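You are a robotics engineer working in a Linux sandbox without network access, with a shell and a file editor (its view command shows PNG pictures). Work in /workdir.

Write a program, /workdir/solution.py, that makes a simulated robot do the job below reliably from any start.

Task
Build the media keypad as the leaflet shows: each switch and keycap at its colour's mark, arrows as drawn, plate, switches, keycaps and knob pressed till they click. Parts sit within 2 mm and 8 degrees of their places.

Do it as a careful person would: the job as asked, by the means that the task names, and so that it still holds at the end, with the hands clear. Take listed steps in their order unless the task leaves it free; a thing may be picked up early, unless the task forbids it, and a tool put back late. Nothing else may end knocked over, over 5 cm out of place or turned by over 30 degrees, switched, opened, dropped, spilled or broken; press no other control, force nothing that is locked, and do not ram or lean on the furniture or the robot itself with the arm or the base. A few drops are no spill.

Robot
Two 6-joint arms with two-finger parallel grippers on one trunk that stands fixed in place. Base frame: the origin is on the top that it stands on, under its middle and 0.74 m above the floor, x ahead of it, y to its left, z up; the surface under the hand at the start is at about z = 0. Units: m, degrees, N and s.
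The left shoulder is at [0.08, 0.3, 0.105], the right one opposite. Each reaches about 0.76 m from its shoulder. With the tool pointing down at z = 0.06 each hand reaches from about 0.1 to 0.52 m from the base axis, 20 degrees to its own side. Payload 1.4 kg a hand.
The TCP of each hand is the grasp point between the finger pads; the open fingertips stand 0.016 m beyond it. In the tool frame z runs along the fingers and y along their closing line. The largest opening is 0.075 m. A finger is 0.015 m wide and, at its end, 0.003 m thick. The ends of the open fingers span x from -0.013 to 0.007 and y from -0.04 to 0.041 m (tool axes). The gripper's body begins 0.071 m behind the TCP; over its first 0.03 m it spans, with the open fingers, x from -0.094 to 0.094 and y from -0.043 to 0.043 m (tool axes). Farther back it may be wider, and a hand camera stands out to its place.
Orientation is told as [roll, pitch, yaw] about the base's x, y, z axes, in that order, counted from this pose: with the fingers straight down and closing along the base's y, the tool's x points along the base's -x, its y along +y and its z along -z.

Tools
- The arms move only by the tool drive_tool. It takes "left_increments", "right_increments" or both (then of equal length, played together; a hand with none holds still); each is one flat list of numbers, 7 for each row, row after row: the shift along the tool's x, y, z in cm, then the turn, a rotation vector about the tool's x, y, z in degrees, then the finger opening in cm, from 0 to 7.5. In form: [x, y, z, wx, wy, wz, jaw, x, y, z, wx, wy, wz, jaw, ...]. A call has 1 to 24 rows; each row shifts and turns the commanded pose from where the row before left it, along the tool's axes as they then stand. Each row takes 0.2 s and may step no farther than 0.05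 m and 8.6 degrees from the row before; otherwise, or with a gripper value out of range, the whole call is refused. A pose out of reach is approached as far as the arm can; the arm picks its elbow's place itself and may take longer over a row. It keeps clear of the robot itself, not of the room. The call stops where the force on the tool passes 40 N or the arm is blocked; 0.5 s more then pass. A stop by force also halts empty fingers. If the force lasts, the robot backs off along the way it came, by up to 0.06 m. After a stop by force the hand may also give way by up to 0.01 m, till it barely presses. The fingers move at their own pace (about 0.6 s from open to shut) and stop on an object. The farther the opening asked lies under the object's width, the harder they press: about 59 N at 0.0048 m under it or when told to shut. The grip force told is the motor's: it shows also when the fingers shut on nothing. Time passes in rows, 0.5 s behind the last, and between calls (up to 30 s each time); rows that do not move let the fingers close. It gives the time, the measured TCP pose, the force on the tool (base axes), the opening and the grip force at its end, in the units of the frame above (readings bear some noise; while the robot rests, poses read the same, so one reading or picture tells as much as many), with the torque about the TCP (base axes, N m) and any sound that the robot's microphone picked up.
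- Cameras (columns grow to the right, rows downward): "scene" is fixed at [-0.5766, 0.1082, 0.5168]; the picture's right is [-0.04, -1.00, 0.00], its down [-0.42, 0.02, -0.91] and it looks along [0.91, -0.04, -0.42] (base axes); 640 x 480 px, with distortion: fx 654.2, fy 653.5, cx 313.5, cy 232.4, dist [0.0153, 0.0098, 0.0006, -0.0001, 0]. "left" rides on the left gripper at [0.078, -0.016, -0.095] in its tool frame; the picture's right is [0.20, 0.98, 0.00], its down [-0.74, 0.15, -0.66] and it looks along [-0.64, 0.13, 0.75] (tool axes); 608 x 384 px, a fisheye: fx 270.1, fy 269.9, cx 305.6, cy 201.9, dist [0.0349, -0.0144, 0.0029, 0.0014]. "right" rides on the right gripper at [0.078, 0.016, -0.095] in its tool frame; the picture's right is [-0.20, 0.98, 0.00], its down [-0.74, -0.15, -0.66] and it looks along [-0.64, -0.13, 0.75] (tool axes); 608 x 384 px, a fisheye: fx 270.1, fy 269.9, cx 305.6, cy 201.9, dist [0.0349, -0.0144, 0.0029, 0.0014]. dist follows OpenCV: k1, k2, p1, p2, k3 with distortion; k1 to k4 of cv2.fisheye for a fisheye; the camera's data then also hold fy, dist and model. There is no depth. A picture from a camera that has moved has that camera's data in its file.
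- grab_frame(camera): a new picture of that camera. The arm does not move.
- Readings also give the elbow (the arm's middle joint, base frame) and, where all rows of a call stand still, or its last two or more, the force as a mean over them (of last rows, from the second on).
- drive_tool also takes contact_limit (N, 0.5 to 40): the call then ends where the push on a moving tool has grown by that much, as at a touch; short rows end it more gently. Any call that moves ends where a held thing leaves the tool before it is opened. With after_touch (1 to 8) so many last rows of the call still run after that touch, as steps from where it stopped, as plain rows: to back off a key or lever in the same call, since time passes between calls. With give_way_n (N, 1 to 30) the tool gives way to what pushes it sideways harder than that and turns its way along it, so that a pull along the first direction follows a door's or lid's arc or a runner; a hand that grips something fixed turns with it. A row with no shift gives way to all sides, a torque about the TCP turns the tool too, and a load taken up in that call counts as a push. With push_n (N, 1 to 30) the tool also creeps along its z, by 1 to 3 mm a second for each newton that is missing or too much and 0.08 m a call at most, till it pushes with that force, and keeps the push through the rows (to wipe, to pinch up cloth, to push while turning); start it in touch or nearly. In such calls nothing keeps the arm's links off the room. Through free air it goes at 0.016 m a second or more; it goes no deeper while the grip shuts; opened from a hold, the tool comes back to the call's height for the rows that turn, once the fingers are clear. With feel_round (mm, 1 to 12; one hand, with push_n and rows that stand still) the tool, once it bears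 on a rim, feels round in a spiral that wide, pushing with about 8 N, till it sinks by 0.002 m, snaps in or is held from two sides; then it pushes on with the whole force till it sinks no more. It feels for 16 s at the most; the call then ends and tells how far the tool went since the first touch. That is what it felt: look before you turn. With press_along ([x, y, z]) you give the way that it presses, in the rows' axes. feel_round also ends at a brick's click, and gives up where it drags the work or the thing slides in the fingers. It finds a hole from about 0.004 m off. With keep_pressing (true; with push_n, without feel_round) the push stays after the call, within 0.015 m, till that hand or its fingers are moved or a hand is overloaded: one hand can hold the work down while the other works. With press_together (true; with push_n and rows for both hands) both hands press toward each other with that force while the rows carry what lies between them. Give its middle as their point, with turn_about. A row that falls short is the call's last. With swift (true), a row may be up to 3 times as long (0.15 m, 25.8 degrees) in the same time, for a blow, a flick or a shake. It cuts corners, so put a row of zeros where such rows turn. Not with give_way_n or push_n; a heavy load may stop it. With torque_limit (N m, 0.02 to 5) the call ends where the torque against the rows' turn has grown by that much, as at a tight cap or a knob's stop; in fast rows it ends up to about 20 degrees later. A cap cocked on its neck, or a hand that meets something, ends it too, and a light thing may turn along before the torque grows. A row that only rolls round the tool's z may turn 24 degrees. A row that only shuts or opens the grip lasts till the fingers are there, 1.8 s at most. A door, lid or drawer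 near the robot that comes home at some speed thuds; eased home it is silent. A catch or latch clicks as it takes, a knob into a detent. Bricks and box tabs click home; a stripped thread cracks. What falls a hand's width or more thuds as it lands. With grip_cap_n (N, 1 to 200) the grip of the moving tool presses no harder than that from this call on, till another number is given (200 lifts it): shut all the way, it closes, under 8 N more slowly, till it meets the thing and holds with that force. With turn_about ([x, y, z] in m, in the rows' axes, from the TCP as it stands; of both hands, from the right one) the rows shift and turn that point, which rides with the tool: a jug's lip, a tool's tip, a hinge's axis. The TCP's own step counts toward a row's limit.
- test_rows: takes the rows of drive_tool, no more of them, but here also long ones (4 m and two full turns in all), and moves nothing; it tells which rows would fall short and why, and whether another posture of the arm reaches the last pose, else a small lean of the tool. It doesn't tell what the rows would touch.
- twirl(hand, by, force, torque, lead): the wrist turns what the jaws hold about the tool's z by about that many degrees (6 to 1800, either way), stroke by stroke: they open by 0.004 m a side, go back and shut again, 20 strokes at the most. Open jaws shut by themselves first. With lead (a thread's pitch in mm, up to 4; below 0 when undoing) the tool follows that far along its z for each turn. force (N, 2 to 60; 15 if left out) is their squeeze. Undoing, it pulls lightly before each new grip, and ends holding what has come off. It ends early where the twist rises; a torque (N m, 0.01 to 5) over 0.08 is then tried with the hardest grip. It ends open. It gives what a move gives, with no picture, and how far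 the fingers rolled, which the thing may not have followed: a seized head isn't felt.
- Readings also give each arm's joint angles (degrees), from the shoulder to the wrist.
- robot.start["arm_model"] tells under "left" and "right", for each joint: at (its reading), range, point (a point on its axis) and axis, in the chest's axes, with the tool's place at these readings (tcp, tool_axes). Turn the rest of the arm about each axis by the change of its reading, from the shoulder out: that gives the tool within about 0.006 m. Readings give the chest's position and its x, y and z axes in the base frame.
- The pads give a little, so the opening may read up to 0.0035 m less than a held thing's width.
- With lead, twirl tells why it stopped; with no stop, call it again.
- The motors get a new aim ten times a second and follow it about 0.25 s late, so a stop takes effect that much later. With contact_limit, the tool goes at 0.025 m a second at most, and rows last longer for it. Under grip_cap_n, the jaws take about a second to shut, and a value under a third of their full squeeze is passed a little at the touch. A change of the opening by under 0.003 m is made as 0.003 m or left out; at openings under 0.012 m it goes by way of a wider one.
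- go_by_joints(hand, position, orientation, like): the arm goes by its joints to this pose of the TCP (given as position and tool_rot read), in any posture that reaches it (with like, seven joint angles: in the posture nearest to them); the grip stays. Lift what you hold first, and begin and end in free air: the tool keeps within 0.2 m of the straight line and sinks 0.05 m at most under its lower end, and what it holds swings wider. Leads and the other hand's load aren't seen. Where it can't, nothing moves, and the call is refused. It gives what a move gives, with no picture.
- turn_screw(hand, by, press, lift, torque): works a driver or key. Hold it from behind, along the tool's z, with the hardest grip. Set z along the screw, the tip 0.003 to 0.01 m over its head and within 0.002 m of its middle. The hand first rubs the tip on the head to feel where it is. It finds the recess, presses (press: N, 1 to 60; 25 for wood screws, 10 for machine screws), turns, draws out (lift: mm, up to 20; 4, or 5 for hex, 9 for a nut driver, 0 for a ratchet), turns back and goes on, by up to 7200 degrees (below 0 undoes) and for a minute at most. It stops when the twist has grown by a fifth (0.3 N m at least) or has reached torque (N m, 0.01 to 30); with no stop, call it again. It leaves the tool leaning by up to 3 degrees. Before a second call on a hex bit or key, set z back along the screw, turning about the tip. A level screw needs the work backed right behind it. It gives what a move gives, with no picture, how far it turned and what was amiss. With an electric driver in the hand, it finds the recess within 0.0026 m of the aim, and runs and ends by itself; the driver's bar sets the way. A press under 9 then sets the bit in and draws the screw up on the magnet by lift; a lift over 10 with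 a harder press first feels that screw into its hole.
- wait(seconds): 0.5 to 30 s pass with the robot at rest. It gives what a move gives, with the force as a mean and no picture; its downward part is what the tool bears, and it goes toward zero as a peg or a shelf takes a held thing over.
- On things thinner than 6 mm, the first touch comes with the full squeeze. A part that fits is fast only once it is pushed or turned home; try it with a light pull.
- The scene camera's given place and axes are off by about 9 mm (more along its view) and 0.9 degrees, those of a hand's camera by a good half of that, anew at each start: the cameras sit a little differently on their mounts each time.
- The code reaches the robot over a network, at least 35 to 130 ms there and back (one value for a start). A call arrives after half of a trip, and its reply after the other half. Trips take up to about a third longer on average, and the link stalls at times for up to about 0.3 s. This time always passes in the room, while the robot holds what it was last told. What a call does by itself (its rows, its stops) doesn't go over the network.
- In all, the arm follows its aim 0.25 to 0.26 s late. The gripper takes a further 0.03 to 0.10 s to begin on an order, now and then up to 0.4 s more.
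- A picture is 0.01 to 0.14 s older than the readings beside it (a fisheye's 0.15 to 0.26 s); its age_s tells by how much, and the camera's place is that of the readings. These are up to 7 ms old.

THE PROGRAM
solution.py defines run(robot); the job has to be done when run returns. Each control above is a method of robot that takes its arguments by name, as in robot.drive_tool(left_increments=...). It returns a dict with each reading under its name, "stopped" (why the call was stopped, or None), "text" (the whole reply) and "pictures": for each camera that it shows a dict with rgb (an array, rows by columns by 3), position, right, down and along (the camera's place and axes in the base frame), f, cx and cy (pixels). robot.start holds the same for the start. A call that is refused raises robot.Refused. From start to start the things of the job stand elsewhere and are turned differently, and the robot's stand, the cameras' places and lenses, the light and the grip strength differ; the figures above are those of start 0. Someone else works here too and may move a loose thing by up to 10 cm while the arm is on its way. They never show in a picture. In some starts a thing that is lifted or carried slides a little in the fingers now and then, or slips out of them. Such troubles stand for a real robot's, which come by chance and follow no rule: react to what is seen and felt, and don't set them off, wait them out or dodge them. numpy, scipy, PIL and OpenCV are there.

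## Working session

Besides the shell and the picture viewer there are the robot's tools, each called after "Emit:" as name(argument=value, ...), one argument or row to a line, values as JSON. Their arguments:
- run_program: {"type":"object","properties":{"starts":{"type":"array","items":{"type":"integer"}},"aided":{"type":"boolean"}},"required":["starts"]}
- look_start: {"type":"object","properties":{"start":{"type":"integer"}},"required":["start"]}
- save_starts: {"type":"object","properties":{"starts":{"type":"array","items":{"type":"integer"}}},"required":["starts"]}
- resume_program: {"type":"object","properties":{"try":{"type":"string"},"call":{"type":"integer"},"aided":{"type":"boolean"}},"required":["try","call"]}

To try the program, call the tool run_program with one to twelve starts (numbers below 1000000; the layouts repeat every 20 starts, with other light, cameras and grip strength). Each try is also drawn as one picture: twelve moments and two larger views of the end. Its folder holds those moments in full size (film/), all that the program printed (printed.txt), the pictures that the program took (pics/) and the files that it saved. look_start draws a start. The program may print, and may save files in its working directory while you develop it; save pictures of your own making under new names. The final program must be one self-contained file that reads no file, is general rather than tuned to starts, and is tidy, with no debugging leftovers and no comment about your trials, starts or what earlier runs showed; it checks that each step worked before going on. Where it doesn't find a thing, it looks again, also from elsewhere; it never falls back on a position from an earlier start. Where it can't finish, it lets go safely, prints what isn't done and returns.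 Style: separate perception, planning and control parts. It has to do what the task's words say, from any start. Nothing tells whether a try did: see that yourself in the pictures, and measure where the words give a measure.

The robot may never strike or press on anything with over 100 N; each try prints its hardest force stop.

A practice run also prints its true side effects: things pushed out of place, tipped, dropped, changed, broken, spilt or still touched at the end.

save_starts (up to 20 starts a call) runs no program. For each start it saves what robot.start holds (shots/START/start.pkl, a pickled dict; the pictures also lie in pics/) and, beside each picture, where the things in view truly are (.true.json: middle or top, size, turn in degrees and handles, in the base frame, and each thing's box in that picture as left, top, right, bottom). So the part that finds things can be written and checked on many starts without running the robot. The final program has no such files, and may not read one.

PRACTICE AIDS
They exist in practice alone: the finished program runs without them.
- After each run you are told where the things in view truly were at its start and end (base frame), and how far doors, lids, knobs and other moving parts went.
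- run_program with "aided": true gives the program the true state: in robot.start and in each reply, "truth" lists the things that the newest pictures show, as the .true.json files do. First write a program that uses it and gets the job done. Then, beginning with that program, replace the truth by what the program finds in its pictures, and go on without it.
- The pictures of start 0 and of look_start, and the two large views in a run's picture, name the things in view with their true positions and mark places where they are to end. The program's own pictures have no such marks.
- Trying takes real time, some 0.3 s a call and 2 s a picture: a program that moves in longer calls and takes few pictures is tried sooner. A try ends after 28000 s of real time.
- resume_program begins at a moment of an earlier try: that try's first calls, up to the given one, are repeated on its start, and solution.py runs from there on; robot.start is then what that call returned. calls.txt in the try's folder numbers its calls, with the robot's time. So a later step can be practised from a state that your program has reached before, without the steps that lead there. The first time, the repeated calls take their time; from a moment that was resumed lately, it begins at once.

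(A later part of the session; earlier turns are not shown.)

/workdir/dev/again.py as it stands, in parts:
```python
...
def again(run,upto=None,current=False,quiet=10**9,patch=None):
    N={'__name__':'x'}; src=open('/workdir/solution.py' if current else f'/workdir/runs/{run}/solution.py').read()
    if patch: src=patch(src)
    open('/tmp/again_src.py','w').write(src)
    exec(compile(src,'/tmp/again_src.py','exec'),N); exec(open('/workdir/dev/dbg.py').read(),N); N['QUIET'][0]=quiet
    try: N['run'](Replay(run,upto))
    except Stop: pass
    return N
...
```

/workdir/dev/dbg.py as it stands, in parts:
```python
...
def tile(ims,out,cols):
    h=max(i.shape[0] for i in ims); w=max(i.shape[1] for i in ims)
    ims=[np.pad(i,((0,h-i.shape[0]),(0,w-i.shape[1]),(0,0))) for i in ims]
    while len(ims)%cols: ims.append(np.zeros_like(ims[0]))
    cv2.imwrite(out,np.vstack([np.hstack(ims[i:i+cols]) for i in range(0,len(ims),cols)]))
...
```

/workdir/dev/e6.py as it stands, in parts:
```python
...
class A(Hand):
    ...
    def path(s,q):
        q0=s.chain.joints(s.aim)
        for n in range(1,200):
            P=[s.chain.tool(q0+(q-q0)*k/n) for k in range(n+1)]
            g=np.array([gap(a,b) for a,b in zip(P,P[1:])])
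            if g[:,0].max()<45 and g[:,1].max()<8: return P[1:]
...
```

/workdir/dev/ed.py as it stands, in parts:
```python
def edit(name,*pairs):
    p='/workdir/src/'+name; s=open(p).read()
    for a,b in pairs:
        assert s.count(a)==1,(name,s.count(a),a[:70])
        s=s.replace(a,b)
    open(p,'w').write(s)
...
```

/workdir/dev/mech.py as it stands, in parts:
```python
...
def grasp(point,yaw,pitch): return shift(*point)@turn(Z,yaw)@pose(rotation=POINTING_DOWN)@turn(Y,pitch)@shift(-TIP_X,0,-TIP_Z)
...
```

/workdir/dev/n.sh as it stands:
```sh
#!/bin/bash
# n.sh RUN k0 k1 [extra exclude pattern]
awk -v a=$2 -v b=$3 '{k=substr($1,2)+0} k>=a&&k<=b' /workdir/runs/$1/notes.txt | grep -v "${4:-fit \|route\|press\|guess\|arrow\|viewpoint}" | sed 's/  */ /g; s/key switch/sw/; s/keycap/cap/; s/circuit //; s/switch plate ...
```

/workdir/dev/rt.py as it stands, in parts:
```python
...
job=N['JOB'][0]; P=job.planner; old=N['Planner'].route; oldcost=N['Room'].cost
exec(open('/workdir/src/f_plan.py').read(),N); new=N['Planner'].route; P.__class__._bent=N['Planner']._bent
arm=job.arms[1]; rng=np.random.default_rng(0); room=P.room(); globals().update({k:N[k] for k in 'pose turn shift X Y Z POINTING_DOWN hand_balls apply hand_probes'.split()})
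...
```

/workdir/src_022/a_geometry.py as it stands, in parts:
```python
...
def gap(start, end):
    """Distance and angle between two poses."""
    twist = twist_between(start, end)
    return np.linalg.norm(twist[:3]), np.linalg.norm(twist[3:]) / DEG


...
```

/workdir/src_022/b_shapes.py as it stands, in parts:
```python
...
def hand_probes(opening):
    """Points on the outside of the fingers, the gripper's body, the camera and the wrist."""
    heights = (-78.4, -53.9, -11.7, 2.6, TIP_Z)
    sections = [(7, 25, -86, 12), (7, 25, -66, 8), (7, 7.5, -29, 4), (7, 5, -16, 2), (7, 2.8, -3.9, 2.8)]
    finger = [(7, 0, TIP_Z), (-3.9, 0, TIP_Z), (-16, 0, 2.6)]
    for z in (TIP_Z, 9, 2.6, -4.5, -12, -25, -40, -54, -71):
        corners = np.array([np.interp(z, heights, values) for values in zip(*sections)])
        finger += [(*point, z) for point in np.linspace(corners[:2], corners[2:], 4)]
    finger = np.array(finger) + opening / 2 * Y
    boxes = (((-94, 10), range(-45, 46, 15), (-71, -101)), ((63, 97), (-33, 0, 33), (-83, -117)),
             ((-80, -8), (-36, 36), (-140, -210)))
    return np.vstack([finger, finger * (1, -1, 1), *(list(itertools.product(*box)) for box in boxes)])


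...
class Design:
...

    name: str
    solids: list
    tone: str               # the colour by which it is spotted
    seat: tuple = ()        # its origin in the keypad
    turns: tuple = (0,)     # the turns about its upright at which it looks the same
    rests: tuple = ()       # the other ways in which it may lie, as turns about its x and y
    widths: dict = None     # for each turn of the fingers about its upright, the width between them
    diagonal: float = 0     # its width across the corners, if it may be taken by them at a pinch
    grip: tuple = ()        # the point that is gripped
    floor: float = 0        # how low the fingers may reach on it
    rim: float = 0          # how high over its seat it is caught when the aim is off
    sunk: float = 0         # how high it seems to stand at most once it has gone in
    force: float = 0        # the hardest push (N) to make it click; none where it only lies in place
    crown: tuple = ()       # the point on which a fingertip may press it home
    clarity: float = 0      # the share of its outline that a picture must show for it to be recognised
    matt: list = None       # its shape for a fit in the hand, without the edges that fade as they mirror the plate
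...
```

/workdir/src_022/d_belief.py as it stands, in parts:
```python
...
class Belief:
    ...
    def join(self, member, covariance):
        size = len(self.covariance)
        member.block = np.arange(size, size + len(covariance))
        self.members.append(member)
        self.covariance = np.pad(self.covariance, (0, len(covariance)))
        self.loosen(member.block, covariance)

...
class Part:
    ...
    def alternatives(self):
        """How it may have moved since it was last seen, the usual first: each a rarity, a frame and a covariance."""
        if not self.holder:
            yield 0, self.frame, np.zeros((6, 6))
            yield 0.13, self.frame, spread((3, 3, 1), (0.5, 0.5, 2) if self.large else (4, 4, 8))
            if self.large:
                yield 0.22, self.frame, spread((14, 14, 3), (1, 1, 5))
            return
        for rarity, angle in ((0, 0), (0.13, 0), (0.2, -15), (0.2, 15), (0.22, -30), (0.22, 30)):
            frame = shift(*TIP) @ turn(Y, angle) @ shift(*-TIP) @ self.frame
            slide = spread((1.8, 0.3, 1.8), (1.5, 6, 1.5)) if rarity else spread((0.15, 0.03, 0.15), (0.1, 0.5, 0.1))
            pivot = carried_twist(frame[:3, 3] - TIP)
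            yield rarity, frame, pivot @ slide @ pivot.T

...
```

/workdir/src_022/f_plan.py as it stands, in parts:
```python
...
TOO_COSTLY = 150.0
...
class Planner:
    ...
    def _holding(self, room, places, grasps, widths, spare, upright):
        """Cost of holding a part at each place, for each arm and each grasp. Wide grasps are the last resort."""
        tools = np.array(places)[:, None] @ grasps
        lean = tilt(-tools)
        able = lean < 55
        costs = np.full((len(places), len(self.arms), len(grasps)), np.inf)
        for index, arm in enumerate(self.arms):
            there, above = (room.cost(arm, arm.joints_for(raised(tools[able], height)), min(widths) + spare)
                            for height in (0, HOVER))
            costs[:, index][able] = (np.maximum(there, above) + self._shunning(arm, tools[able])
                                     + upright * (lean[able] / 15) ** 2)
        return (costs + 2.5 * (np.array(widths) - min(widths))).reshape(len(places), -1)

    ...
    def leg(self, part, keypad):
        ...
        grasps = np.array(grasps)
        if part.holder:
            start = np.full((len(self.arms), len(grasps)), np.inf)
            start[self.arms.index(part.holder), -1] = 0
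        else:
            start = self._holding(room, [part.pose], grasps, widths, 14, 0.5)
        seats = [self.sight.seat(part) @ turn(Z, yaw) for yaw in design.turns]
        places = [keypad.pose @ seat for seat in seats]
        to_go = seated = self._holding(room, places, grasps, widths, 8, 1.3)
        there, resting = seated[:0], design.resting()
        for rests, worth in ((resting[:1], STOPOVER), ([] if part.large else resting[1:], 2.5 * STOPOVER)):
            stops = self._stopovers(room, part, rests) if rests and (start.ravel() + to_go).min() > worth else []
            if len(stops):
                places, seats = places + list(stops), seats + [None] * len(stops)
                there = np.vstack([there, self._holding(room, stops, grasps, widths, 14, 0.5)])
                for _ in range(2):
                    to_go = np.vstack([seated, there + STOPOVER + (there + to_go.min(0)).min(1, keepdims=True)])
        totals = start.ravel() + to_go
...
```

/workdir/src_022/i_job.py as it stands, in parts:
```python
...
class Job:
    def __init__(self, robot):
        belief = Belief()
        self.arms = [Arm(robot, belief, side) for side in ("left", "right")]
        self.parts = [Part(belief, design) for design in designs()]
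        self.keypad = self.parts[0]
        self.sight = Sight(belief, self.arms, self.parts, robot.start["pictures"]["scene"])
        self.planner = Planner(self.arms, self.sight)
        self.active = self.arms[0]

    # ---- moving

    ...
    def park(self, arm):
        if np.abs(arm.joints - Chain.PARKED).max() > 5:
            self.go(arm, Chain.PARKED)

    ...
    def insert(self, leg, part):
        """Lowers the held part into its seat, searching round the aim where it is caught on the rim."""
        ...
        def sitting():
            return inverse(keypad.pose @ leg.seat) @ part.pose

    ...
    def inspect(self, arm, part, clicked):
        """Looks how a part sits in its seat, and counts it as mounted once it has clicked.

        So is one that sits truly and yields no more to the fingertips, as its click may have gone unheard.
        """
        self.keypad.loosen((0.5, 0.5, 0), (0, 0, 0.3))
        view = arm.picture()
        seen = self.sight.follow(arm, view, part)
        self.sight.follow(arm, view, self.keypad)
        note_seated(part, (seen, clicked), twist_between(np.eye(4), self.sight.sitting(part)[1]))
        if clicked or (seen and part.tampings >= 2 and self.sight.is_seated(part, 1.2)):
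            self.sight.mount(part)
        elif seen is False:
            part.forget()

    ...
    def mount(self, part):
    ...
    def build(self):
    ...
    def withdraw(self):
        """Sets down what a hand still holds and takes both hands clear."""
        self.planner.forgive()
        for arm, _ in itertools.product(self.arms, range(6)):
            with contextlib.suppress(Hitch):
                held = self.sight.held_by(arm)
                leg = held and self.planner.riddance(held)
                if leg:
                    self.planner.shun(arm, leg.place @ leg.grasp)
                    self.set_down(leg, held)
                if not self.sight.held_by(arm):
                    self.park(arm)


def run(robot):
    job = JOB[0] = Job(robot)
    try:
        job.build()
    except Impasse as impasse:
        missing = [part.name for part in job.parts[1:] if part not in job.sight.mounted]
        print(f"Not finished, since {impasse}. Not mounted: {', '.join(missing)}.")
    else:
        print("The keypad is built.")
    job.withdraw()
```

```bash
cd /workdir/dev; grep -l Traceback ../runs/01[6-9]*/printed.txt ../runs/02*/printed.txt; cat > t_a.py <<'E'
from ed import *
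edit('b_shapes.py',
('''    boxes = (((-94, 10), range(-45, 46, 15), (-71, -101)), ((63, 97), (-33, 0, 33), (-83, -117)),
             ((-80, -8), (-36, 36), (-140, -210)))''','''    boxes = (((-94, 10), range(-45, 46, 15), (-71, -101)), ((-110,), range(-45, 46, 15), (-103,)),
             ((63, 97), (-33, 0, 33), (-83, -117)), ((-80, -8), (-36, 36), (-140, -210)))'''),
('# its width across the corners, if it may be taken by them at a pinch','# its width across the corners, if it may be moved to a better place by them'),
)
edit('d_belief.py',
('''        for rarity, angle in ((0, 0), (0.13, 0), (0.2, -15), (0.2, 15), (0.22, -30), (0.22, 30)):
''','''        swings = () if self.design.matt else ((0.2, -15), (0.2, 15), (0.22, -30), (0.22, 30))
        for rarity, angle in ((0, 0), (0.13, 0), *swings):
'''))
edit('f_plan.py',
('''for each arm and each grasp. Wide grasps are the last resort."""''','''for each arm and each grasp. Narrow grasps are the safer ones."""'''),
('(costs + 2.5 * (np.array(widths) - min(widths)))','(costs + widths - min(widths))'),
('''        to_go = seated = self._holding(room, places, grasps, widths, 8, 1.3)
''','''        by_corners = np.tile(np.array(widths) > widths[0] + 3, len(self.arms))
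        to_go = seated = self._holding(room, places, grasps, widths, 8, 1.3) + TOO_COSTLY * by_corners
'''),
)
edit('i_job.py',
('''        self.active = self.arms[0]
''','''        self.active = self.arms[0]
        self.flaws = []
'''),
('''            self.sight.mount(part)
        elif seen is False:''','''            if part.has_arrow and gap(np.eye(4), self.sight.sitting(part)[1])[1] > 45:
                self.flaws.append(f"the arrow of the {part.name} points the wrong way")
            self.sight.mount(part)
        elif seen is False:'''),
('''    try:
        job.build()
    except Impasse as impasse:
        missing = [part.name for part in job.parts[1:] if part not in job.sight.mounted]
        print(f"Not finished, since {impasse}. Not mounted: {', '.join(missing)}.")
    else:
        print("The keypad is built.")
    job.withdraw()
''','''    try:
        job.build()
    except Impasse as impasse:
        job.flaws.append(str(impasse))
    finally:
        job.withdraw()
        job.report()
'''),
('''                    self.park(arm)


def run''','''                    self.park(arm)

    def report(self):
        undone = self.flaws + [f"the {part.name} is not mounted" for part in self.parts[1:] if part not in self.sight.mounted]
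        print(f"Not finished: {'; '.join(undone)}." if undone else "The keypad is built.")


def run'''),
)
E
python t_a.py; python build.py; python - <<'E'
import sys; sys.path.insert(0,'/workdir/dev')
from again import *
N=again('022_start66',120,current=True)
E
```

```text
../runs/016_start0/printed.txt
DIVERGED at 7 drive_tool go_by_joints
DIVERGED at 9 drive_tool grab_frame
cpu 2 calls 8
```

```bash
cd /workdir/dev; OMP_NUM_THREADS=1 timeout 500 python rt.py 2>&1 | tail -8 | cut -c1-200
```

```text
[ 85. -19. 124.  62.  90. -23.] [  98. -107.  104.] [41.] [0.]
[ 69. -19. 127.  55.  90. -19.] [ 154. -109.   91.] [39.] [0.]
[ 52. -19. 130.  48.  90. -14.] [ 210. -129.   79.] [39.] [0.]
[ 37. -19. 133.  41.  90. -10.] [ 257. -163.   69.] [40.] [0.]
[ 24. -19. 136.  35.  90.  -7.] [ 291. -203.   61.] [42.] [0.]
[ 14. -18. 138.  31.  90.  -4.] [ 311. -240.   55.] [46.] [0.]
[  8. -18. 139.  28.  90.  -2.] [ 320. -266.   52.] [50.] [3.]
[  6. -18. 140.  27.  90.  -2.] [ 323. -275.   51.] [51.] [8.]
```

Emit:
run_program(
  starts=[80,81,89,90,91,93,96,98,99,105,82,87],
  aided=true,
)

```text
start 80: the program ran to its end; ended at 762 s after 638 calls; force stops 0; side effects: none; picture: runs/023_start80/film.png
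truly, at the start (base frame, m): keypad case middle [0.371, 0.094, 0.012], turned -58.0 degrees; circuit board middle [0.298, 0.303, 0.01], turned -109.0 degrees; switch plate middle [0.521, 0.183, 0.016], turned -116.0 degrees; red key switch middle [0.372, -0.048, 0.009], turned 75.0 degrees; yellow key switch middle [0.336, 0.007, 0.009], turned -16.0 degrees; green key switch middle [0.2, -0.087, 0.009], turned -148.0 degrees; blue key switch middle [0.293, -0.009, 0.009], turned -56.0 degrees; purple key switch middle [0.156, 0.024, 0.009], turned 88.0 degrees; red keycap middle [0.139, 0.121, 0.006], turned -179.0 degrees; yellow keycap middle [0.035, 0.092, 0.006], turned -155.0 degrees; green keycap middle [0.213, 0.157, 0.006], turned -26.0 degrees; blue keycap middle [0.171, -0.167, 0.006], turned 175.0 degrees; purple keycap middle [0.202, 0.06, 0.006], turned -126.0 degrees; volume knob middle [0.278, 0.076, 0.008], turned -132.0 degrees; board rest middle [0.473, 0.297, 0.007], turned -153.0 degrees; computer mouse middle [0.272, -0.421, 0.019], turned -120.0 degrees
truly, at the end (base frame, m): keypad case middle [0.372, 0.093, 0.012], turned -58.0 degrees; circuit board middle [0.371, 0.093, 0.025], turned -58.0 degrees; switch plate middle [0.372, 0.093, 0.019], turned -58.0 degrees; red key switch middle [0.338, 0.147, 0.023], turned -147.0 degrees; yellow key switch middle [0.35, 0.128, 0.023], turned 32.0 degrees; green key switch middle [0.362, 0.108, 0.023], turned 122.0 degrees; blue key switch middle [0.374, 0.089, 0.023], turned -57.0 degrees; purple key switch middle [0.387, 0.069, 0.023], turned 33.0 degrees; red keycap middle [0.338, 0.147, 0.034], turned 122.0 degrees; yellow keycap middle [0.35, 0.128, 0.034], turned -55.0 degrees;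 green keycap middle [0.362, 0.108, 0.034], turned -58.0 degrees; blue keycap middle [0.374, 0.089, 0.034], turned -60.0 degrees; purple keycap middle [0.387, 0.069, 0.034], turned 122.0 degrees; volume knob middle [0.402, 0.044, 0.031], turned -111.0 degrees; computer mouse middle [0.272, -0.421, 0.019], turned -120.0 degrees; switch holder middle [0.162, -0.05, 0.004], turned -135.0 degrees
The keypad is built.
cpu 54 calls 639

start 81: the program ran to its end; ended at 727 s after 613 calls; force stops 0; side effects: none; picture: runs/023_start81/film.png
truly, at the start (base frame, m): keypad case middle [0.322, 0.419, 0.012], turned 95.0 degrees; circuit board middle [0.405, 0.045, 0.01], turned -134.0 degrees; switch plate middle [0.542, 0.308, 0.016], turned -129.0 degrees; red key switch middle [0.217, -0.132, 0.009], turned -70.0 degrees; yellow key switch middle [0.268, 0.081, 0.009], turned 179.0 degrees; green key switch middle [0.258, -0.146, 0.009], turned -144.0 degrees; blue key switch middle [0.312, -0.063, 0.009], turned 32.0 degrees; purple key switch middle [0.197, -0.015, 0.014], turned -135.0 degrees; red keycap middle [0.305, 0.057, 0.006], turned 98.0 degrees; yellow keycap middle [0.184, -0.086, 0.006], turned -142.0 degrees; green keycap middle [0.172, 0.092, 0.006], turned -32.0 degrees; blue keycap middle [0.106, -0.09, 0.006], turned 109.0 degrees; purple keycap middle [0.092, 0.002, 0.006], turned 83.0 degrees; volume knob middle [0.291, 0.117, 0.008], turned -123.0 degrees; board rest middle [0.452, 0.339, 0.007], turned -135.0 degrees; computer mouse middle [0.307, -0.386, 0.019], turned -120.0 degrees
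truly, at the end (base frame, m): keypad case middle [0.322, 0.42, 0.012], turned 95.0 degrees; circuit board middle [0.321, 0.419, 0.025], turned 95.0 degrees; switch plate middle [0.322, 0.42, 0.019], turned 95.0 degrees; red key switch middle [0.327, 0.356, 0.023], turned 95.0 degrees; yellow key switch middle [0.325, 0.379, 0.023], turned 5.0 degrees; green key switch middle [0.323, 0.402, 0.023], turned 6.0 degrees; red keycap middle [0.327, 0.356, 0.034], turned 95.0 degrees; yellow keycap middle [0.325, 0.379, 0.034], turned 96.0 degrees; green keycap middle [0.323, 0.402, 0.034], turned 95.0 degrees; blue keycap middle [0.321, 0.425, 0.034], turned 95.0 degrees; purple keycap middle [0.32, 0.447, 0.034], turned -175.0 degrees; volume knob middle [0.316, 0.477, 0.031], turned 10.0 degrees; computer mouse middle [0.307, -0.386, 0.019], turned -120.0 degrees; board rest middle [0.452, 0.339, 0.007], turned -135.0 degrees; switch holder middle [0.197, -0.014, 0.004], turned -135.0 degrees; plate rest middle [0.542, 0.308, 0.007], turned -129.0 degrees
The keypad is built.
cpu 44 calls 614

start 89: the program ran to its end; ended at 858 s after 734 calls; force stops 0; side effects: none; picture: runs/023_start89/film.png
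truly, at the start (base frame, m): keypad case middle [0.331, 0.039, 0.012], turned 122.0 degrees; circuit board middle [0.269, 0.422, 0.012], turned -121.0 degrees; switch plate middle [0.478, 0.179, 0.016], turned -128.0 degrees; red key switch middle [0.2, 0.074, 0.009], turned -167.0 degrees; yellow key switch middle [0.071, 0.095, 0.009], turned -46.0 degrees; green key switch middle [0.309, -0.106, 0.009], turned 137.0 degrees; blue key switch middle [0.232, 0.125, 0.009], turned 95.0 degrees; purple key switch middle [0.162, -0.05, 0.014], turned -135.0 degrees; red keycap middle [0.173, 0.21, 0.006], turned -36.0 degrees; yellow keycap middle [0.056, -0.088, 0.006], turned -166.0 degrees; green keycap middle [0.156, 0.138, 0.006], turned 136.0 degrees; blue keycap middle [-0.022, -0.118, 0.006], turned -140.0 degrees; purple keycap middle [0.01, 0.101, 0.006], turned -139.0 degrees; volume knob middle [0.237, -0.105, 0.008], turned 75.0 degrees; plate rest middle [0.478, 0.179, 0.007], turned -128.0 degrees; board rest middle [0.256, 0.331, 0.007], turned -129.0 degrees
truly, at the end (base frame, m): keypad case middle [0.331, 0.038, 0.012], turned 122.0 degrees; circuit board middle [0.331, 0.039, 0.025], turned 122.0 degrees; switch plate middle [0.331, 0.038, 0.019], turned 122.0 degrees; red key switch middle [0.365, -0.016, 0.023], turned 122.0 degrees; yellow key switch middle [0.353, 0.004, 0.023], turned 122.0 degrees; green key switch middle [0.341, 0.023, 0.023], turned 32.0 degrees; blue key switch middle [0.328, 0.043, 0.023], turned 122.0 degrees; purple key switch middle [0.316, 0.062, 0.023], turned -57.0 degrees; red keycap middle [0.365, -0.016, 0.034], turned -57.0 degrees; yellow keycap middle [0.353, 0.004, 0.034], turned 121.0 degrees;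 green keycap middle [0.341, 0.023, 0.034], turned 123.0 degrees; blue keycap middle [0.328, 0.043, 0.034], turned 123.0 degrees; purple keycap middle [0.316, 0.062, 0.034], turned 121.0 degrees; volume knob middle [0.3, 0.087, 0.031], turned 129.0 degrees; board rest middle [0.257, 0.331, 0.007], turned -129.0 degrees; computer mouse middle [0.272, -0.421, 0.019], turned -120.0 degrees
Trying again: the hand does not get down to the switch plate.
Trying again: the yellow key switch does not lie as it did.
Trying again: the right arm was stopped on its way.
Trying again: the right arm was stopped on its way.
Trying again: the right arm was stopped on its way.
Trying again: the right arm was stopped on its way.
Trying again: the right arm was stopped on its way.
Trying again: the right arm was stopped on its way.
Trying again: the right arm was stopped on its way.
Trying again: the right arm was stopped on its way.
Trying again: the right arm was stopped on its way.
Trying again: the right arm was stopped on its way.
Trying again: the right arm was stopped on its way.
The keypad is built.
cpu 64 calls 735

start 90: the program ran to its end; ended at 802 s after 674 calls; force stops 0; side effects: none; picture: runs/023_start90/film.png
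truly, at the start (base frame, m): keypad case middle [0.276, 0.043, 0.012], turned 15.0 degrees; circuit board middle [0.182, 0.32, 0.01], turned -97.0 degrees; switch plate middle [0.344, 0.234, 0.016], turned -92.0 degrees; red key switch middle [0.171, -0.257, 0.009], turned 42.0 degrees; yellow key switch middle [0.348, -0.131, 0.009], turned 49.0 degrees; green key switch middle [0.404, -0.272, 0.009], turned -177.0 degrees; blue key switch middle [0.3, -0.137, 0.014], turned -90.0 degrees; purple key switch middle [0.353, -0.199, 0.009], turned 27.0 degrees; red keycap middle [0.093, -0.001, 0.006], turned -49.0 degrees; yellow keycap middle [0.213, -0.13, 0.006], turned -68.0 degrees; green keycap middle [0.23, -0.053, 0.006], turned 108.0 degrees; blue keycap middle [0.245, -0.283, 0.006], turned 128.0 degrees; purple keycap middle [0.358, -0.093, 0.006], turned -159.0 degrees; volume knob middle [0.332, -0.048, 0.008], turned 159.0 degrees; plate rest middle [0.344, 0.234, 0.007], turned -92.0 degrees; board rest middle [0.254, 0.262, 0.007], turned -71.0 degrees
truly, at the end (base frame, m): keypad case middle [0.276, 0.043, 0.012], turned 15.0 degrees; circuit board middle [0.276, 0.044, 0.025], turned 15.0 degrees; switch plate middle [0.276, 0.043, 0.019], turned 15.0 degrees; red key switch middle [0.214, 0.027, 0.023], turned -165.0 degrees; yellow key switch middle [0.237, 0.033, 0.023], turned 15.0 degrees; green key switch middle [0.259, 0.039, 0.023], turned -77.0 degrees; blue key switch middle [0.281, 0.045, 0.023], turned -76.0 degrees; purple key switch middle [0.303, 0.05, 0.023], turned -165.0 degrees; red keycap middle [0.214, 0.027, 0.034], turned 15.0 degrees; yellow keycap middle [0.237, 0.033, 0.034], turned 15.0 degrees; green keycap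 middle [0.259, 0.039, 0.034], turned 14.0 degrees; blue keycap middle [0.281, 0.045, 0.034], turned 15.0 degrees; purple keycap middle [0.303, 0.05, 0.034], turned -164.0 degrees; volume knob middle [0.332, 0.058, 0.031], turned 118.0 degrees; board rest middle [0.254, 0.262, 0.007], turned -71.0 degrees; plate rest middle [0.344, 0.234, 0.007], turned -92.0 degrees
Trying again: the red keycap slipped out of the fingers.
The keypad is built.
cpu 56 calls 675

start 91: the program ran to its end; ended at 1139 s after 945 calls; force stops 0; side effects: none; picture: runs/023_start91/film.png
truly, at the start (base frame, m): keypad case middle [0.386, 0.095, 0.012], turned -29.0 degrees; circuit board middle [0.281, 0.299, 0.01], turned -20.0 degrees; switch plate middle [0.581, 0.253, 0.016], turned -156.0 degrees; red key switch middle [0.223, -0.037, 0.009], turned 144.0 degrees; yellow key switch middle [0.262, 0.178, 0.009], turned -21.0 degrees; green key switch middle [0.192, -0.135, 0.009], turned 23.0 degrees; blue key switch middle [0.205, -0.002, 0.014], turned -137.0 degrees; purple key switch middle [0.181, -0.025, 0.014], turned -137.0 degrees; red keycap middle [0.17, 0.101, 0.006], turned 134.0 degrees; yellow keycap middle [0.12, 0.109, 0.006], turned -149.0 degrees; green keycap middle [0.17, 0.253, 0.006], turned -34.0 degrees; blue keycap middle [0.229, -0.104, 0.006], turned -83.0 degrees; purple keycap middle [0.059, 0.149, 0.006], turned -113.0 degrees; volume knob middle [0.441, -0.02, 0.008], turned 131.0 degrees; board rest middle [0.452, 0.339, 0.007], turned -135.0 degrees; computer mouse middle [0.307, -0.386, 0.019], turned -120.0 degrees
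truly, at the end (base frame, m): keypad case middle [0.387, 0.095, 0.012], turned -30.0 degrees; circuit board middle [0.387, 0.095, 0.025], turned -30.0 degrees; switch plate middle [0.387, 0.095, 0.019], turned -29.0 degrees; red key switch middle [0.331, 0.126, 0.023], turned 61.0 degrees; yellow key switch middle [0.351, 0.115, 0.023], turned -28.0 degrees; green key switch middle [0.371, 0.103, 0.023], turned -30.0 degrees; blue key switch middle [0.391, 0.092, 0.023], turned 151.0 degrees; purple key switch middle [0.411, 0.081, 0.023], turned -31.0 degrees; red keycap middle [0.331, 0.126, 0.034], turned -119.0 degrees; yellow keycap middle [0.351, 0.115, 0.034], turned -28.0 degrees; green keycap middle [0.371, 0.103, 0.034], turned -29.0 degrees; blue keycap middle [0.391, 0.092, 0.034], turned -29.0 degrees; purple keycap middle [0.411, 0.081, 0.034], turned 151.0 degrees; volume knob middle [0.437, 0.066, 0.031], turned 165.0 degrees; computer mouse middle [0.307, -0.386, 0.019], turned -120.0 degrees; board rest middle [0.452, 0.339, 0.007], turned -135.0 degrees
Trying again: the hand does not get down to the yellow key switch.
Trying again: the yellow key switch does not lie as it did.
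The keypad is built.
cpu 74 calls 946

start 93: the program ran to its end; ended at 1001 s after 830 calls; force stops 0; side effects: none; picture: runs/023_start93/film.png
truly, at the start (base frame, m): keypad case middle [0.361, 0.101, 0.012], turned 105.0 degrees; circuit board middle [0.307, 0.351, 0.02], turned -18.0 degrees; switch plate middle [0.53, 0.216, 0.016], turned -111.0 degrees; red key switch middle [0.219, -0.082, 0.009], turned 66.0 degrees; yellow key switch middle [0.227, 0.096, 0.009], turned -82.0 degrees; green key switch middle [0.125, -0.063, 0.008], turned -7.0 degrees; blue key switch middle [0.27, -0.104, 0.009], turned 48.0 degrees; purple key switch middle [0.205, -0.002, 0.014], turned -136.0 degrees; red keycap middle [0.213, 0.165, 0.006], turned -36.0 degrees; yellow keycap middle [0.1, -0.077, 0.006], turned -132.0 degrees; green keycap middle [0.158, 0.099, 0.006], turned 179.0 degrees; blue keycap middle [0.097, 0.003, 0.006], turned -88.0 degrees; purple keycap middle [0.084, 0.145, 0.006], turned -122.0 degrees; volume knob middle [0.328, -0.045, 0.008], turned 166.0 degrees; board rest middle [0.37, 0.358, 0.007], turned -127.0 degrees; plate rest middle [0.53, 0.216, 0.007], turned -111.0 degrees
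truly, at the end (base frame, m): keypad case middle [0.361, 0.101, 0.012], turned 105.0 degrees; circuit board middle [0.36, 0.101, 0.025], turned 105.0 degrees; switch plate middle [0.361, 0.101, 0.019], turned 105.0 degrees; red key switch middle [0.377, 0.04, 0.023], turned 105.0 degrees; yellow key switch middle [0.371, 0.062, 0.023], turned 15.0 degrees; green key switch middle [0.365, 0.084, 0.023], turned 105.0 degrees; blue key switch middle [0.359, 0.106, 0.023], turned 15.0 degrees; purple key switch middle [0.353, 0.128, 0.023], turned -166.0 degrees; red keycap middle [0.377, 0.04, 0.034], turned 105.0 degrees; yellow keycap middle [0.371, 0.062, 0.034], turned 104.0 degrees; green keycap middle [0.365, 0.084, 0.034], turned 105.0 degrees; blue keycap middle [0.359, 0.106, 0.034], turned 105.0 degrees; purple keycap middle [0.353, 0.128, 0.034], turned -165.0 degrees; volume knob middle [0.345, 0.157, 0.031], turned 53.0 degrees; computer mouse middle [0.307, -0.386, 0.019], turned -120.0 degrees; board rest middle [0.37, 0.358, 0.007], turned -127.0 degrees
Trying again: the green key switch does not lie as it did.
The keypad is built.
cpu 85 calls 831

start 96: the program ran to its end; ended at 1023 s after 846 calls; force stops 0; side effects: none; picture: runs/023_start96/film.png
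truly, at the start (base frame, m): keypad case middle [0.256, 0.178, 0.012], turned 106.0 degrees; circuit board middle [0.381, 0.41, 0.018], turned 128.0 degrees; switch plate middle [0.526, 0.168, 0.016], turned -136.0 degrees; red key switch middle [0.226, -0.147, 0.009], turned 54.0 degrees; yellow key switch middle [0.289, -0.061, 0.009], turned -129.0 degrees; green key switch middle [0.044, -0.133, 0.009], turned 36.0 degrees; blue key switch middle [0.186, -0.026, 0.014], turned -135.0 degrees; purple key switch middle [0.26, -0.104, 0.009], turned 175.0 degrees; red keycap middle [0.142, 0.077, 0.006], turned 166.0 degrees; yellow keycap middle [0.07, -0.083, 0.006], turned -111.0 degrees; green keycap middle [0.18, 0.049, 0.006], turned 156.0 degrees; blue keycap middle [-0.05, -0.068, 0.006], turned -9.0 degrees; purple keycap middle [0.123, 0.126, 0.006], turned 65.0 degrees; volume knob middle [0.354, 0.039, 0.008], turned -118.0 degrees; board rest middle [0.33, 0.351, 0.007], turned -154.0 degrees; computer mouse middle [0.272, -0.421, 0.019], turned -120.0 degrees
truly, at the end (base frame, m): keypad case middle [0.256, 0.178, 0.012], turned 106.0 degrees; circuit board middle [0.256, 0.178, 0.025], turned 106.0 degrees; switch plate middle [0.256, 0.178, 0.019], turned 106.0 degrees; red key switch middle [0.274, 0.116, 0.023], turned -74.0 degrees; yellow key switch middle [0.268, 0.138, 0.023], turned -74.0 degrees; green key switch middle [0.261, 0.16, 0.023], turned 106.0 degrees; blue key switch middle [0.255, 0.182, 0.023], turned -164.0 degrees; purple key switch middle [0.249, 0.205, 0.023], turned -164.0 degrees; red keycap middle [0.274, 0.116, 0.034], turned -164.0 degrees; yellow keycap middle [0.268, 0.138, 0.034], turned 106.0 degrees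; green keycap middle [0.261, 0.16, 0.034], turned 106.0 degrees; blue keycap middle [0.255, 0.182, 0.034], turned 106.0 degrees; purple keycap middle [0.249, 0.205, 0.034], turned 107.0 degrees; volume knob middle [0.24, 0.233, 0.031], turned 110.0 degrees; computer mouse middle [0.272, -0.421, 0.019], turned -120.0 degrees; board rest middle [0.33, 0.351, 0.007], turned -154.0 degrees
Trying again: the red key switch does not lie as it did.
Trying again: the right hand does not follow its aim.
Trying again: the yellow key switch does not lie as it did.
Trying again: the right arm was stopped on its way.
Trying again: the right arm was stopped on its way.
Trying again: the right arm was stopped on its way.
Trying again: the right arm was stopped on its way.
Trying again: the right arm was stopped on its way.
Trying again: the right arm was stopped on its way.
Trying again: the right arm was stopped on its way.
Trying again: the right arm was stopped on its way.
Trying again: the right arm was stopped on its way.
Trying again: the right arm was stopped on its way.
Trying again: the right arm was stopped on its way.
Trying again: the right arm was stopped on its way.
The keypad is built.
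cpu 73 calls 847

start 98: the program ran to its end; ended at 848 s after 709 calls; force stops 0; side effects: none; picture: runs/023_start98/film.png
truly, at the start (base frame, m): keypad case middle [0.318, 0.272, 0.012], turned -166.0 degrees; circuit board middle [0.153, 0.466, 0.013], turned -20.0 degrees; switch plate middle [0.339, 0.474, 0.016], turned -91.0 degrees; red key switch middle [0.451, 0.01, 0.009], turned -80.0 degrees; yellow key switch middle [0.374, 0.154, 0.009], turned -7.0 degrees; green key switch middle [0.389, -0.006, 0.009], turned -130.0 degrees; blue key switch middle [0.335, 0.189, 0.009], turned -39.0 degrees; purple key switch middle [0.356, 0.104, 0.009], turned -109.0 degrees; red keycap middle [0.238, 0.094, 0.006], turned -78.0 degrees; yellow keycap middle [0.157, 0.023, 0.006], turned -77.0 degrees; green keycap middle [0.144, 0.18, 0.006], turned 92.0 degrees; blue keycap middle [0.306, -0.106, 0.006], turned -52.0 degrees; purple keycap middle [0.201, 0.031, 0.006], turned -94.0 degrees; volume knob middle [0.429, 0.188, 0.008], turned 170.0 degrees; leaflet middle [0.611, 0.258, 0.133], turned -90.0 degrees; plate rest middle [0.339, 0.474, 0.007], turned -91.0 degrees
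truly, at the end (base frame, m): keypad case middle [0.318, 0.272, 0.012], turned -166.0 degrees; circuit board middle [0.318, 0.272, 0.025], turned -166.0 degrees; switch plate middle [0.318, 0.272, 0.019], turned -166.0 degrees; purple key switch middle [0.291, 0.266, 0.023], turned -166.0 degrees; red keycap middle [0.38, 0.287, 0.034], turned -166.0 degrees; yellow keycap middle [0.358, 0.282, 0.034], turned -165.0 degrees; green keycap middle [0.336, 0.277, 0.034], turned -166.0 degrees; blue keycap middle [0.313, 0.271, 0.034], turned -166.0 degrees; purple keycap middle [0.291, 0.266, 0.034], turned 14.0 degrees; volume knob middle [0.261, 0.259, 0.031], turned 98.0 degrees; board rest middle [0.194, 0.44, 0.007], turned -101.0 degrees; plate rest middle [0.339, 0.474, 0.007], turned -91.0 degrees; switch holder middle [0.3, 0.029, 0.004], turned -90.0 degrees; leaflet middle [0.611, 0.258, 0.133], turned -90.0 degrees
Trying again: the fingers did not close on the green key switch as they should.
The keypad is built.
cpu 61 calls 710

start 99: the program ran to its end; ended at 1162 s after 969 calls; force stops 0; side effects: none; picture: runs/023_start99/film.png
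truly, at the start (base frame, m): keypad case middle [0.227, -0.217, 0.012], turned 52.0 degrees; circuit board middle [0.282, -0.018, 0.01], turned 111.0 degrees; switch plate middle [0.171, -0.021, 0.016], turned -36.0 degrees; red key switch middle [0.514, -0.25, 0.009], turned -43.0 degrees; yellow key switch middle [0.36, -0.262, 0.009], turned 98.0 degrees; green key switch middle [0.519, -0.43, 0.009], turned 38.0 degrees; blue key switch middle [0.535, -0.187, 0.009], turned -100.0 degrees; purple key switch middle [0.474, -0.333, 0.014], turned -45.0 degrees; red keycap middle [0.368, -0.427, 0.006], turned 3.0 degrees; yellow keycap middle [0.333, -0.394, 0.006], turned -74.0 degrees; green keycap middle [0.296, -0.257, 0.006], turned 1.0 degrees; blue keycap middle [0.419, -0.492, 0.006], turned -16.0 degrees; purple keycap middle [0.401, -0.339, 0.006], turned 164.0 degrees; volume knob middle [0.412, -0.229, 0.008], turned 41.0 degrees; switch holder middle [0.474, -0.333, 0.004], turned -45.0 degrees; headphones middle [0.245, 0.363, 0.037], turned -57.0 degrees
truly, at the end (base frame, m): keypad case middle [0.227, -0.216, 0.012], turned 52.0 degrees; circuit board middle [0.227, -0.217, 0.025], turned 52.0 degrees; switch plate middle [0.227, -0.216, 0.019], turned 52.0 degrees; red key switch middle [0.187, -0.266, 0.023], turned -39.0 degrees; yellow key switch middle [0.201, -0.248, 0.023], turned 51.0 degrees; blue key switch middle [0.23, -0.212, 0.023], turned 50.0 degrees; purple key switch middle [0.244, -0.194, 0.023], turned -38.0 degrees; red keycap middle [0.187, -0.266, 0.034], turned 51.0 degrees; yellow keycap middle [0.201, -0.248, 0.034], turned 51.0 degrees; green keycap middle [0.216, -0.23, 0.034], turned 50.0 degrees; blue keycap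 middle [0.23, -0.212, 0.034], turned 50.0 degrees; purple keycap middle [0.244, -0.194, 0.034], turned 142.0 degrees; volume knob middle [0.262, -0.171, 0.031], turned 125.0 degrees; headphones middle [0.245, 0.363, 0.037], turned -57.0 degrees; board rest middle [0.121, -0.079, 0.007], turned -45.0 degrees; water bottle middle [0.079, 0.571, 0.107], turned -45.0 degrees
Trying again: the right hand does not follow its aim.
Trying again: the right hand does not follow its aim.
Trying again: the right hand does not follow its aim.
Trying again: the right hand does not follow its aim.
The keypad is built.
cpu 75 calls 970

start 105: the program ran to its end; ended at 936 s after 831 calls; force stops 0; side effects: none; picture: runs/023_start105/film.png
truly, at the start (base frame, m): keypad case middle [0.352, -0.171, 0.012], turned -170.0 degrees; circuit board middle [0.144, -0.01, 0.01], turned 97.0 degrees; switch plate middle [0.378, 0.053, 0.016], turned -102.0 degrees; red key switch middle [0.356, -0.352, 0.009], turned 93.0 degrees; yellow key switch middle [0.208, -0.151, 0.009], turned -159.0 degrees; green key switch middle [0.14, -0.328, 0.009], turned 170.0 degrees; blue key switch middle [0.3, -0.337, 0.014], turned -90.0 degrees; purple key switch middle [0.148, -0.201, 0.009], turned 84.0 degrees; yellow keycap middle [0.158, -0.437, 0.006], turned -117.0 degrees; green keycap middle [0.23, -0.107, 0.006], turned 158.0 degrees; blue keycap middle [0.348, -0.396, 0.006], turned -64.0 degrees; purple keycap middle [0.224, -0.354, 0.006], turned 112.0 degrees; volume knob middle [0.442, -0.306, 0.008], turned 175.0 degrees; switch holder middle [0.3, -0.371, 0.004], turned -90.0 degrees; headphones middle [0.63, 0.284, 0.037], turned -102.0 degrees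; plate rest middle [0.378, 0.053, 0.007], turned -102.0 degrees
truly, at the end (base frame, m): keypad case middle [0.352, -0.171, 0.012], turned -170.0 degrees; circuit board middle [0.352, -0.171, 0.025], turned -170.0 degrees; switch plate middle [0.352, -0.171, 0.019], turned -170.0 degrees; red key switch middle [0.415, -0.16, 0.023], turned 100.0 degrees; yellow key switch middle [0.392, -0.164, 0.023], turned -80.0 degrees; green key switch middle [0.37, -0.168, 0.023], turned 9.0 degrees; blue key switch middle [0.347, -0.171, 0.023], turned -171.0 degrees; purple key switch middle [0.324, -0.175, 0.023], turned 99.0 degrees; red keycap middle [0.415, -0.16, 0.034], turned -81.0 degrees; yellow keycap middle [0.392, -0.164, 0.034], turned -171.0 degrees; green keycap middle [0.37, -0.168, 0.034], turned -171.0 degrees; blue keycap middle [0.347, -0.171, 0.034], turned -171.0 degrees; purple keycap middle [0.324, -0.175, 0.034], turned 99.0 degrees; volume knob middle [0.295, -0.181, 0.031], turned 93.0 degrees; switch holder middle [0.3, -0.371, 0.004], turned -90.0 degrees; board rest middle [0.23, 0.059, 0.007], turned -90.0 degrees
Trying again: the circuit board does not go in.
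The keypad is built.
cpu 67 calls 832

start 82: the program ran to its end; ended at 1660 s after 1407 calls; force stops 0; side effects: none; picture: runs/023_start82/film.png
truly, at the start (base frame, m): keypad case middle [0.318, 0.135, 0.012], turned -65.0 degrees; circuit board middle [0.336, 0.31, 0.012], turned 143.0 degrees; switch plate middle [0.504, 0.28, 0.016], turned -135.0 degrees; red key switch middle [0.22, -0.182, 0.009], turned -47.0 degrees; yellow key switch middle [0.19, 0.129, 0.009], turned 38.0 degrees; green key switch middle [0.104, -0.149, 0.009], turned -38.0 degrees; blue key switch middle [0.137, 0.055, 0.009], turned 112.0 degrees; purple key switch middle [0.306, 0.026, 0.009], turned 98.0 degrees; red keycap middle [0.156, 0.193, 0.006], turned 26.0 degrees; yellow keycap middle [0.168, 0.022, 0.006], turned -165.0 degrees; blue keycap middle [0.015, -0.137, 0.006], turned -109.0 degrees; purple keycap middle [0.067, -0.031, 0.006], turned -131.0 degrees; volume knob middle [0.268, -0.078, 0.008], turned -50.0 degrees; board rest middle [0.428, 0.339, 0.007], turned -105.0 degrees; plate rest middle [0.504, 0.28, 0.007], turned -135.0 degrees; computer mouse middle [0.272, -0.421, 0.019], turned -120.0 degrees
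truly, at the end (base frame, m): keypad case middle [0.318, 0.135, 0.012], turned -65.0 degrees; circuit board middle [0.318, 0.135, 0.025], turned -65.0 degrees; switch plate middle [0.318, 0.135, 0.019], turned -65.0 degrees; blue key switch middle [0.32, 0.13, 0.023], turned 25.0 degrees; purple key switch middle [0.33, 0.11, 0.023], turned 115.0 degrees; red keycap middle [0.291, 0.193, 0.034], turned 25.0 degrees; yellow keycap middle [0.301, 0.172, 0.034], turned -65.0 degrees; green keycap middle [0.311, 0.151, 0.034], turned -65.0 degrees; blue keycap middle [0.32, 0.13, 0.034], turned -65.0 degrees; purple keycap middle [0.33, 0.11, 0.034], turned -155.0 degrees; volume knob middle [0.342, 0.083, 0.031], turned -170.0 degrees; computer mouse middle [0.272, -0.421, 0.019], turned -120.0 degrees; board rest middle [0.428, 0.338, 0.007], turned -105.0 degrees; switch holder middle [0.162, -0.05, 0.004], turned -135.0 degrees; plate rest middle [0.504, 0.28, 0.007], turned -135.0 degrees
Trying again: the red key switch does not go in.
Trying again: the red key switch does not go in.
Trying again: the red key switch has turned in the fingers.
Trying again: the hand does not get down to the purple keycap.
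The keypad is built.
cpu 82 calls 1408

start 87: the program ran to its end; ended at 947 s after 760 calls; force stops 0; side effects: none; picture: runs/023_start87/film.png
truly, at the start (base frame, m): keypad case middle [0.413, -0.042, 0.012], turned 115.0 degrees; circuit board middle [0.167, 0.445, 0.01], turned -43.0 degrees; switch plate middle [0.371, 0.341, 0.016], turned -69.0 degrees; red key switch middle [0.381, 0.08, 0.009], turned 136.0 degrees; yellow key switch middle [0.378, 0.146, 0.009], turned -20.0 degrees; green key switch middle [0.228, 0.052, 0.009], turned 36.0 degrees; blue key switch middle [0.163, 0.118, 0.009], turned -136.0 degrees; purple key switch middle [0.26, 0.087, 0.009], turned -84.0 degrees; red keycap middle [0.182, 0.052, 0.006], turned -46.0 degrees; yellow keycap middle [0.19, -0.025, 0.006], turned -96.0 degrees; green keycap middle [0.277, 0.302, 0.006], turned -49.0 degrees; blue keycap middle [0.232, -0.025, 0.006], turned -80.0 degrees; purple keycap middle [0.091, 0.105, 0.006], turned -76.0 degrees; volume knob middle [0.296, 0.164, 0.008], turned -44.0 degrees; plate rest middle [0.371, 0.341, 0.007], turned -69.0 degrees; leaflet middle [0.6, 0.315, 0.133], turned -84.0 degrees
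truly, at the end (base frame, m): keypad case middle [0.414, -0.043, 0.012], turned 115.0 degrees; circuit board middle [0.413, -0.042, 0.025], turned 115.0 degrees; switch plate middle [0.414, -0.043, 0.019], turned 115.0 degrees; red key switch middle [0.441, -0.1, 0.023], turned 114.0 degrees; yellow key switch middle [0.431, -0.08, 0.023], turned 25.0 degrees; green key switch middle [0.421, -0.059, 0.023], turned -155.0 degrees; blue key switch middle [0.411, -0.038, 0.023], turned -156.0 degrees; purple key switch middle [0.402, -0.017, 0.023], turned 24.0 degrees; red keycap middle [0.441, -0.1, 0.034], turned 115.0 degrees; yellow keycap middle [0.431, -0.08, 0.034], turned 114.0 degrees; green keycap middle [0.421, -0.059, 0.034], turned 115.0 degrees; blue keycap middle [0.411, -0.038, 0.034], turned 115.0 degrees; purple keycap middle [0.402, -0.017, 0.034], turned 25.0 degrees; volume knob middle [0.388, 0.01, 0.031], turned 5.0 degrees; plate rest middle [0.371, 0.341, 0.007], turned -69.0 degrees; board rest middle [0.226, 0.533, 0.007], turned -76.0 degrees
The keypad is built.
cpu 56 calls 761
```

```bash
cd /workdir; rm -rf src_023; cp -r src src_023; for r in 89 96; do echo == $r; k=$(grep "stopped on its way" runs/023_start$r/notes.txt | head -1 | sed 's/^\[\([0-9]*\).*/\1/'); dev/n.sh 023_start$r $((k-8)) $((k+60)) "fit \|press\|guess\|arrow" | cut -c1-165 | awk 'NR<=14 || (NR>44 && NR<58)'; done
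```

```text
== 89
[570 679] GRIP blue cap 17.0 [ 0.58 -0.05 0.29]
[573 682] HELD blue cap 17.0 [ 0. 0. -0. -0.1 1.3 0. ]
[573 682] leg blue cap right cost 2.95 0.0 tilt 1.28 to [329.04 42.29 30.25] SEAT
[573 682] route right [ 57.25 41.18 55.55 81.26 88.3 -62.58] costs [2.1]
[574 684] TEXT None right hand out of reach, approached as far as the arm can: row 5 (row 5: the arm would meet the robot's body; short by 0.009 m and 2.0 degrees)
[575 685] HITCH the right arm was stopped on its way
[575 685] leg blue cap right cost 9.95 0.0 tilt 1.28 to [329.04 42.29 30.25] SEAT
[576 685] REFUSED go_by_joints it found no way there; nothing moved
[576 685] route right [ 57.25 41.18 55.55 81.26 88.3 -62.58] costs [2.72]
[577 686] TEXT None right hand out of reach, approached as far as the arm can: row 1 (row 1: the arm would meet the robot's body; short by 0.012 m and 2.0 degrees)
[578 686] HITCH the right arm was stopped on its way
[578 686] leg blue cap right cost 19.9 0.0 tilt 1.28 to [300. -70. 0.] STOPOVER
[579 686] REFUSED go_by_joints it found no way there; nothing moved
[579 686] route right [ 51.05 16.05 100.68 61.52 88.25 -66.41] costs [2.]
[598 702] TEXT None right hand out of reach, approached as far as the arm can: row 1 (row 1: the arm would meet the robot's body; short by 0.007 m and 5.0 degrees)
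[599 703] HITCH the right arm was stopped on its way
[599 703] leg blue cap right cost 19.91 0.0 tilt 1.28 to [250. -30. 0.] STOPOVER
[600 703] REFUSED go_by_joints it found no way there; nothing moved
[600 703] route right [56.05 21.62 92.99 62.81 89.38 -1.29] costs [2.]
[601 704] TEXT None right hand out of reach, approached as far as the arm can: row 1 (row 1: the arm would meet the robot's body; short by 0.005 m and 4.0 degrees)
[602 705] HITCH the right arm was stopped on its way
[602 705] leg blue cap right cost 19.91 0.0 tilt 1.28 to [200. 90. 0.] STOPOVER
[603 705] REFUSED go_by_joints it found no way there; nothing moved
[603 705] route right [ 76.4 28.85 81.71 67.86 87.91 -101.1 ] costs [2.]
[604 706] TEXT None right hand out of reach, approached as far as the arm can: row 1 (row 1: the arm would meet the robot's body; short by 0.009 m and 3.0 degrees)
[605 707] HITCH the right arm was stopped on its way
[605 707] leg blue cap right cost 19.91 0.0 tilt 1.28 to [190. 40. 0.] STOPOVER
== 96
[621 760] GRIP blue cap 16.8 [-0.46 -0.02 -0.93]
[624 762] HELD blue cap 16.8 [ 1.2 0.1 -1.1 0.4 0.5 -0.1]
[624 762] leg blue cap right cost 22.49 0.0 tilt 29.51 to [ 210. -100. 0.] STOPOVER
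[624 762] route right [ 84.8 -11.73 140.08 46.91 118.28 -97.07] costs [5.31]
[625 765] TEXT None right hand out of reach, approached as far as the arm can: row 7 (row 7: the arm would meet the robot's body; short by 0.009 m and 1.0 degrees)
[626 766] HITCH the right arm was stopped on its way
[626 766] leg blue cap right cost 22.61 0.0 tilt 29.51 to [250. -70. 0.] STOPOVER
[627 768] route right [ 75.9 -4.43 134.19 40.83 117.51 -107.07] costs [2.51]
[628 768] TEXT None right hand out of reach, approached as far as the arm can: row 1 (row 1: the arm would meet the robot's body; short by 0.019 m and 5.0 degrees)
[629 769] HITCH the right arm was stopped on its way
[629 769] leg blue cap right cost 22.9 0.0 tilt 29.51 to [ 210. -100. 0.] STOPOVER
[630 771] route right [ 22.47 -2.24 133.13 52.39 60.01 80.3 ] costs [4.09]
[631 772] TEXT None right hand out of reach, approached as far as the arm can: row 1 (row 1: the arm would meet the robot's body; short by 0.012 m and 3.0 degrees)
[632 772] HITCH the right arm was stopped on its way
[655 797] TEXT None right hand out of reach, approached as far as the arm can: row 1 (row 1: the arm would meet the robot's body; short by 0.021 m and 6.0 degrees)
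[656 797] HITCH the right arm was stopped on its way
[656 797] leg blue cap right cost 27.47 0.0 tilt 29.51 to [190. 40. 0.] STOPOVER
[657 799] route right [ 87.87 36.26 80.39 76.04 114.61 -60.33] costs [4.72]
[658 800] TEXT None right hand out of reach, approached as far as the arm can: row 1 (row 1: the arm would meet the robot's body; short by 0.014 m and 3.0 degrees)
[659 800] HITCH the right arm was stopped on its way
[659 800] leg blue cap right cost 27.7 0.0 tilt 29.51 to [300. 50. 0.] STOPOVER
[660 802] route right [ 73.02 21.85 103.06 44.2 117.11 -110.27] costs [2.]
[672 819] leg blue cap left cost 7.17 1.56 tilt 15.0 to [255.59 183.39 30.28] SEAT
[672 819] route right [ 0. -20. 115. 82. 90. 0.] costs [3.5]
[675 827] route left [36.4 37.95 72.61 82.55 81.1 35.39] costs [2.43]
```

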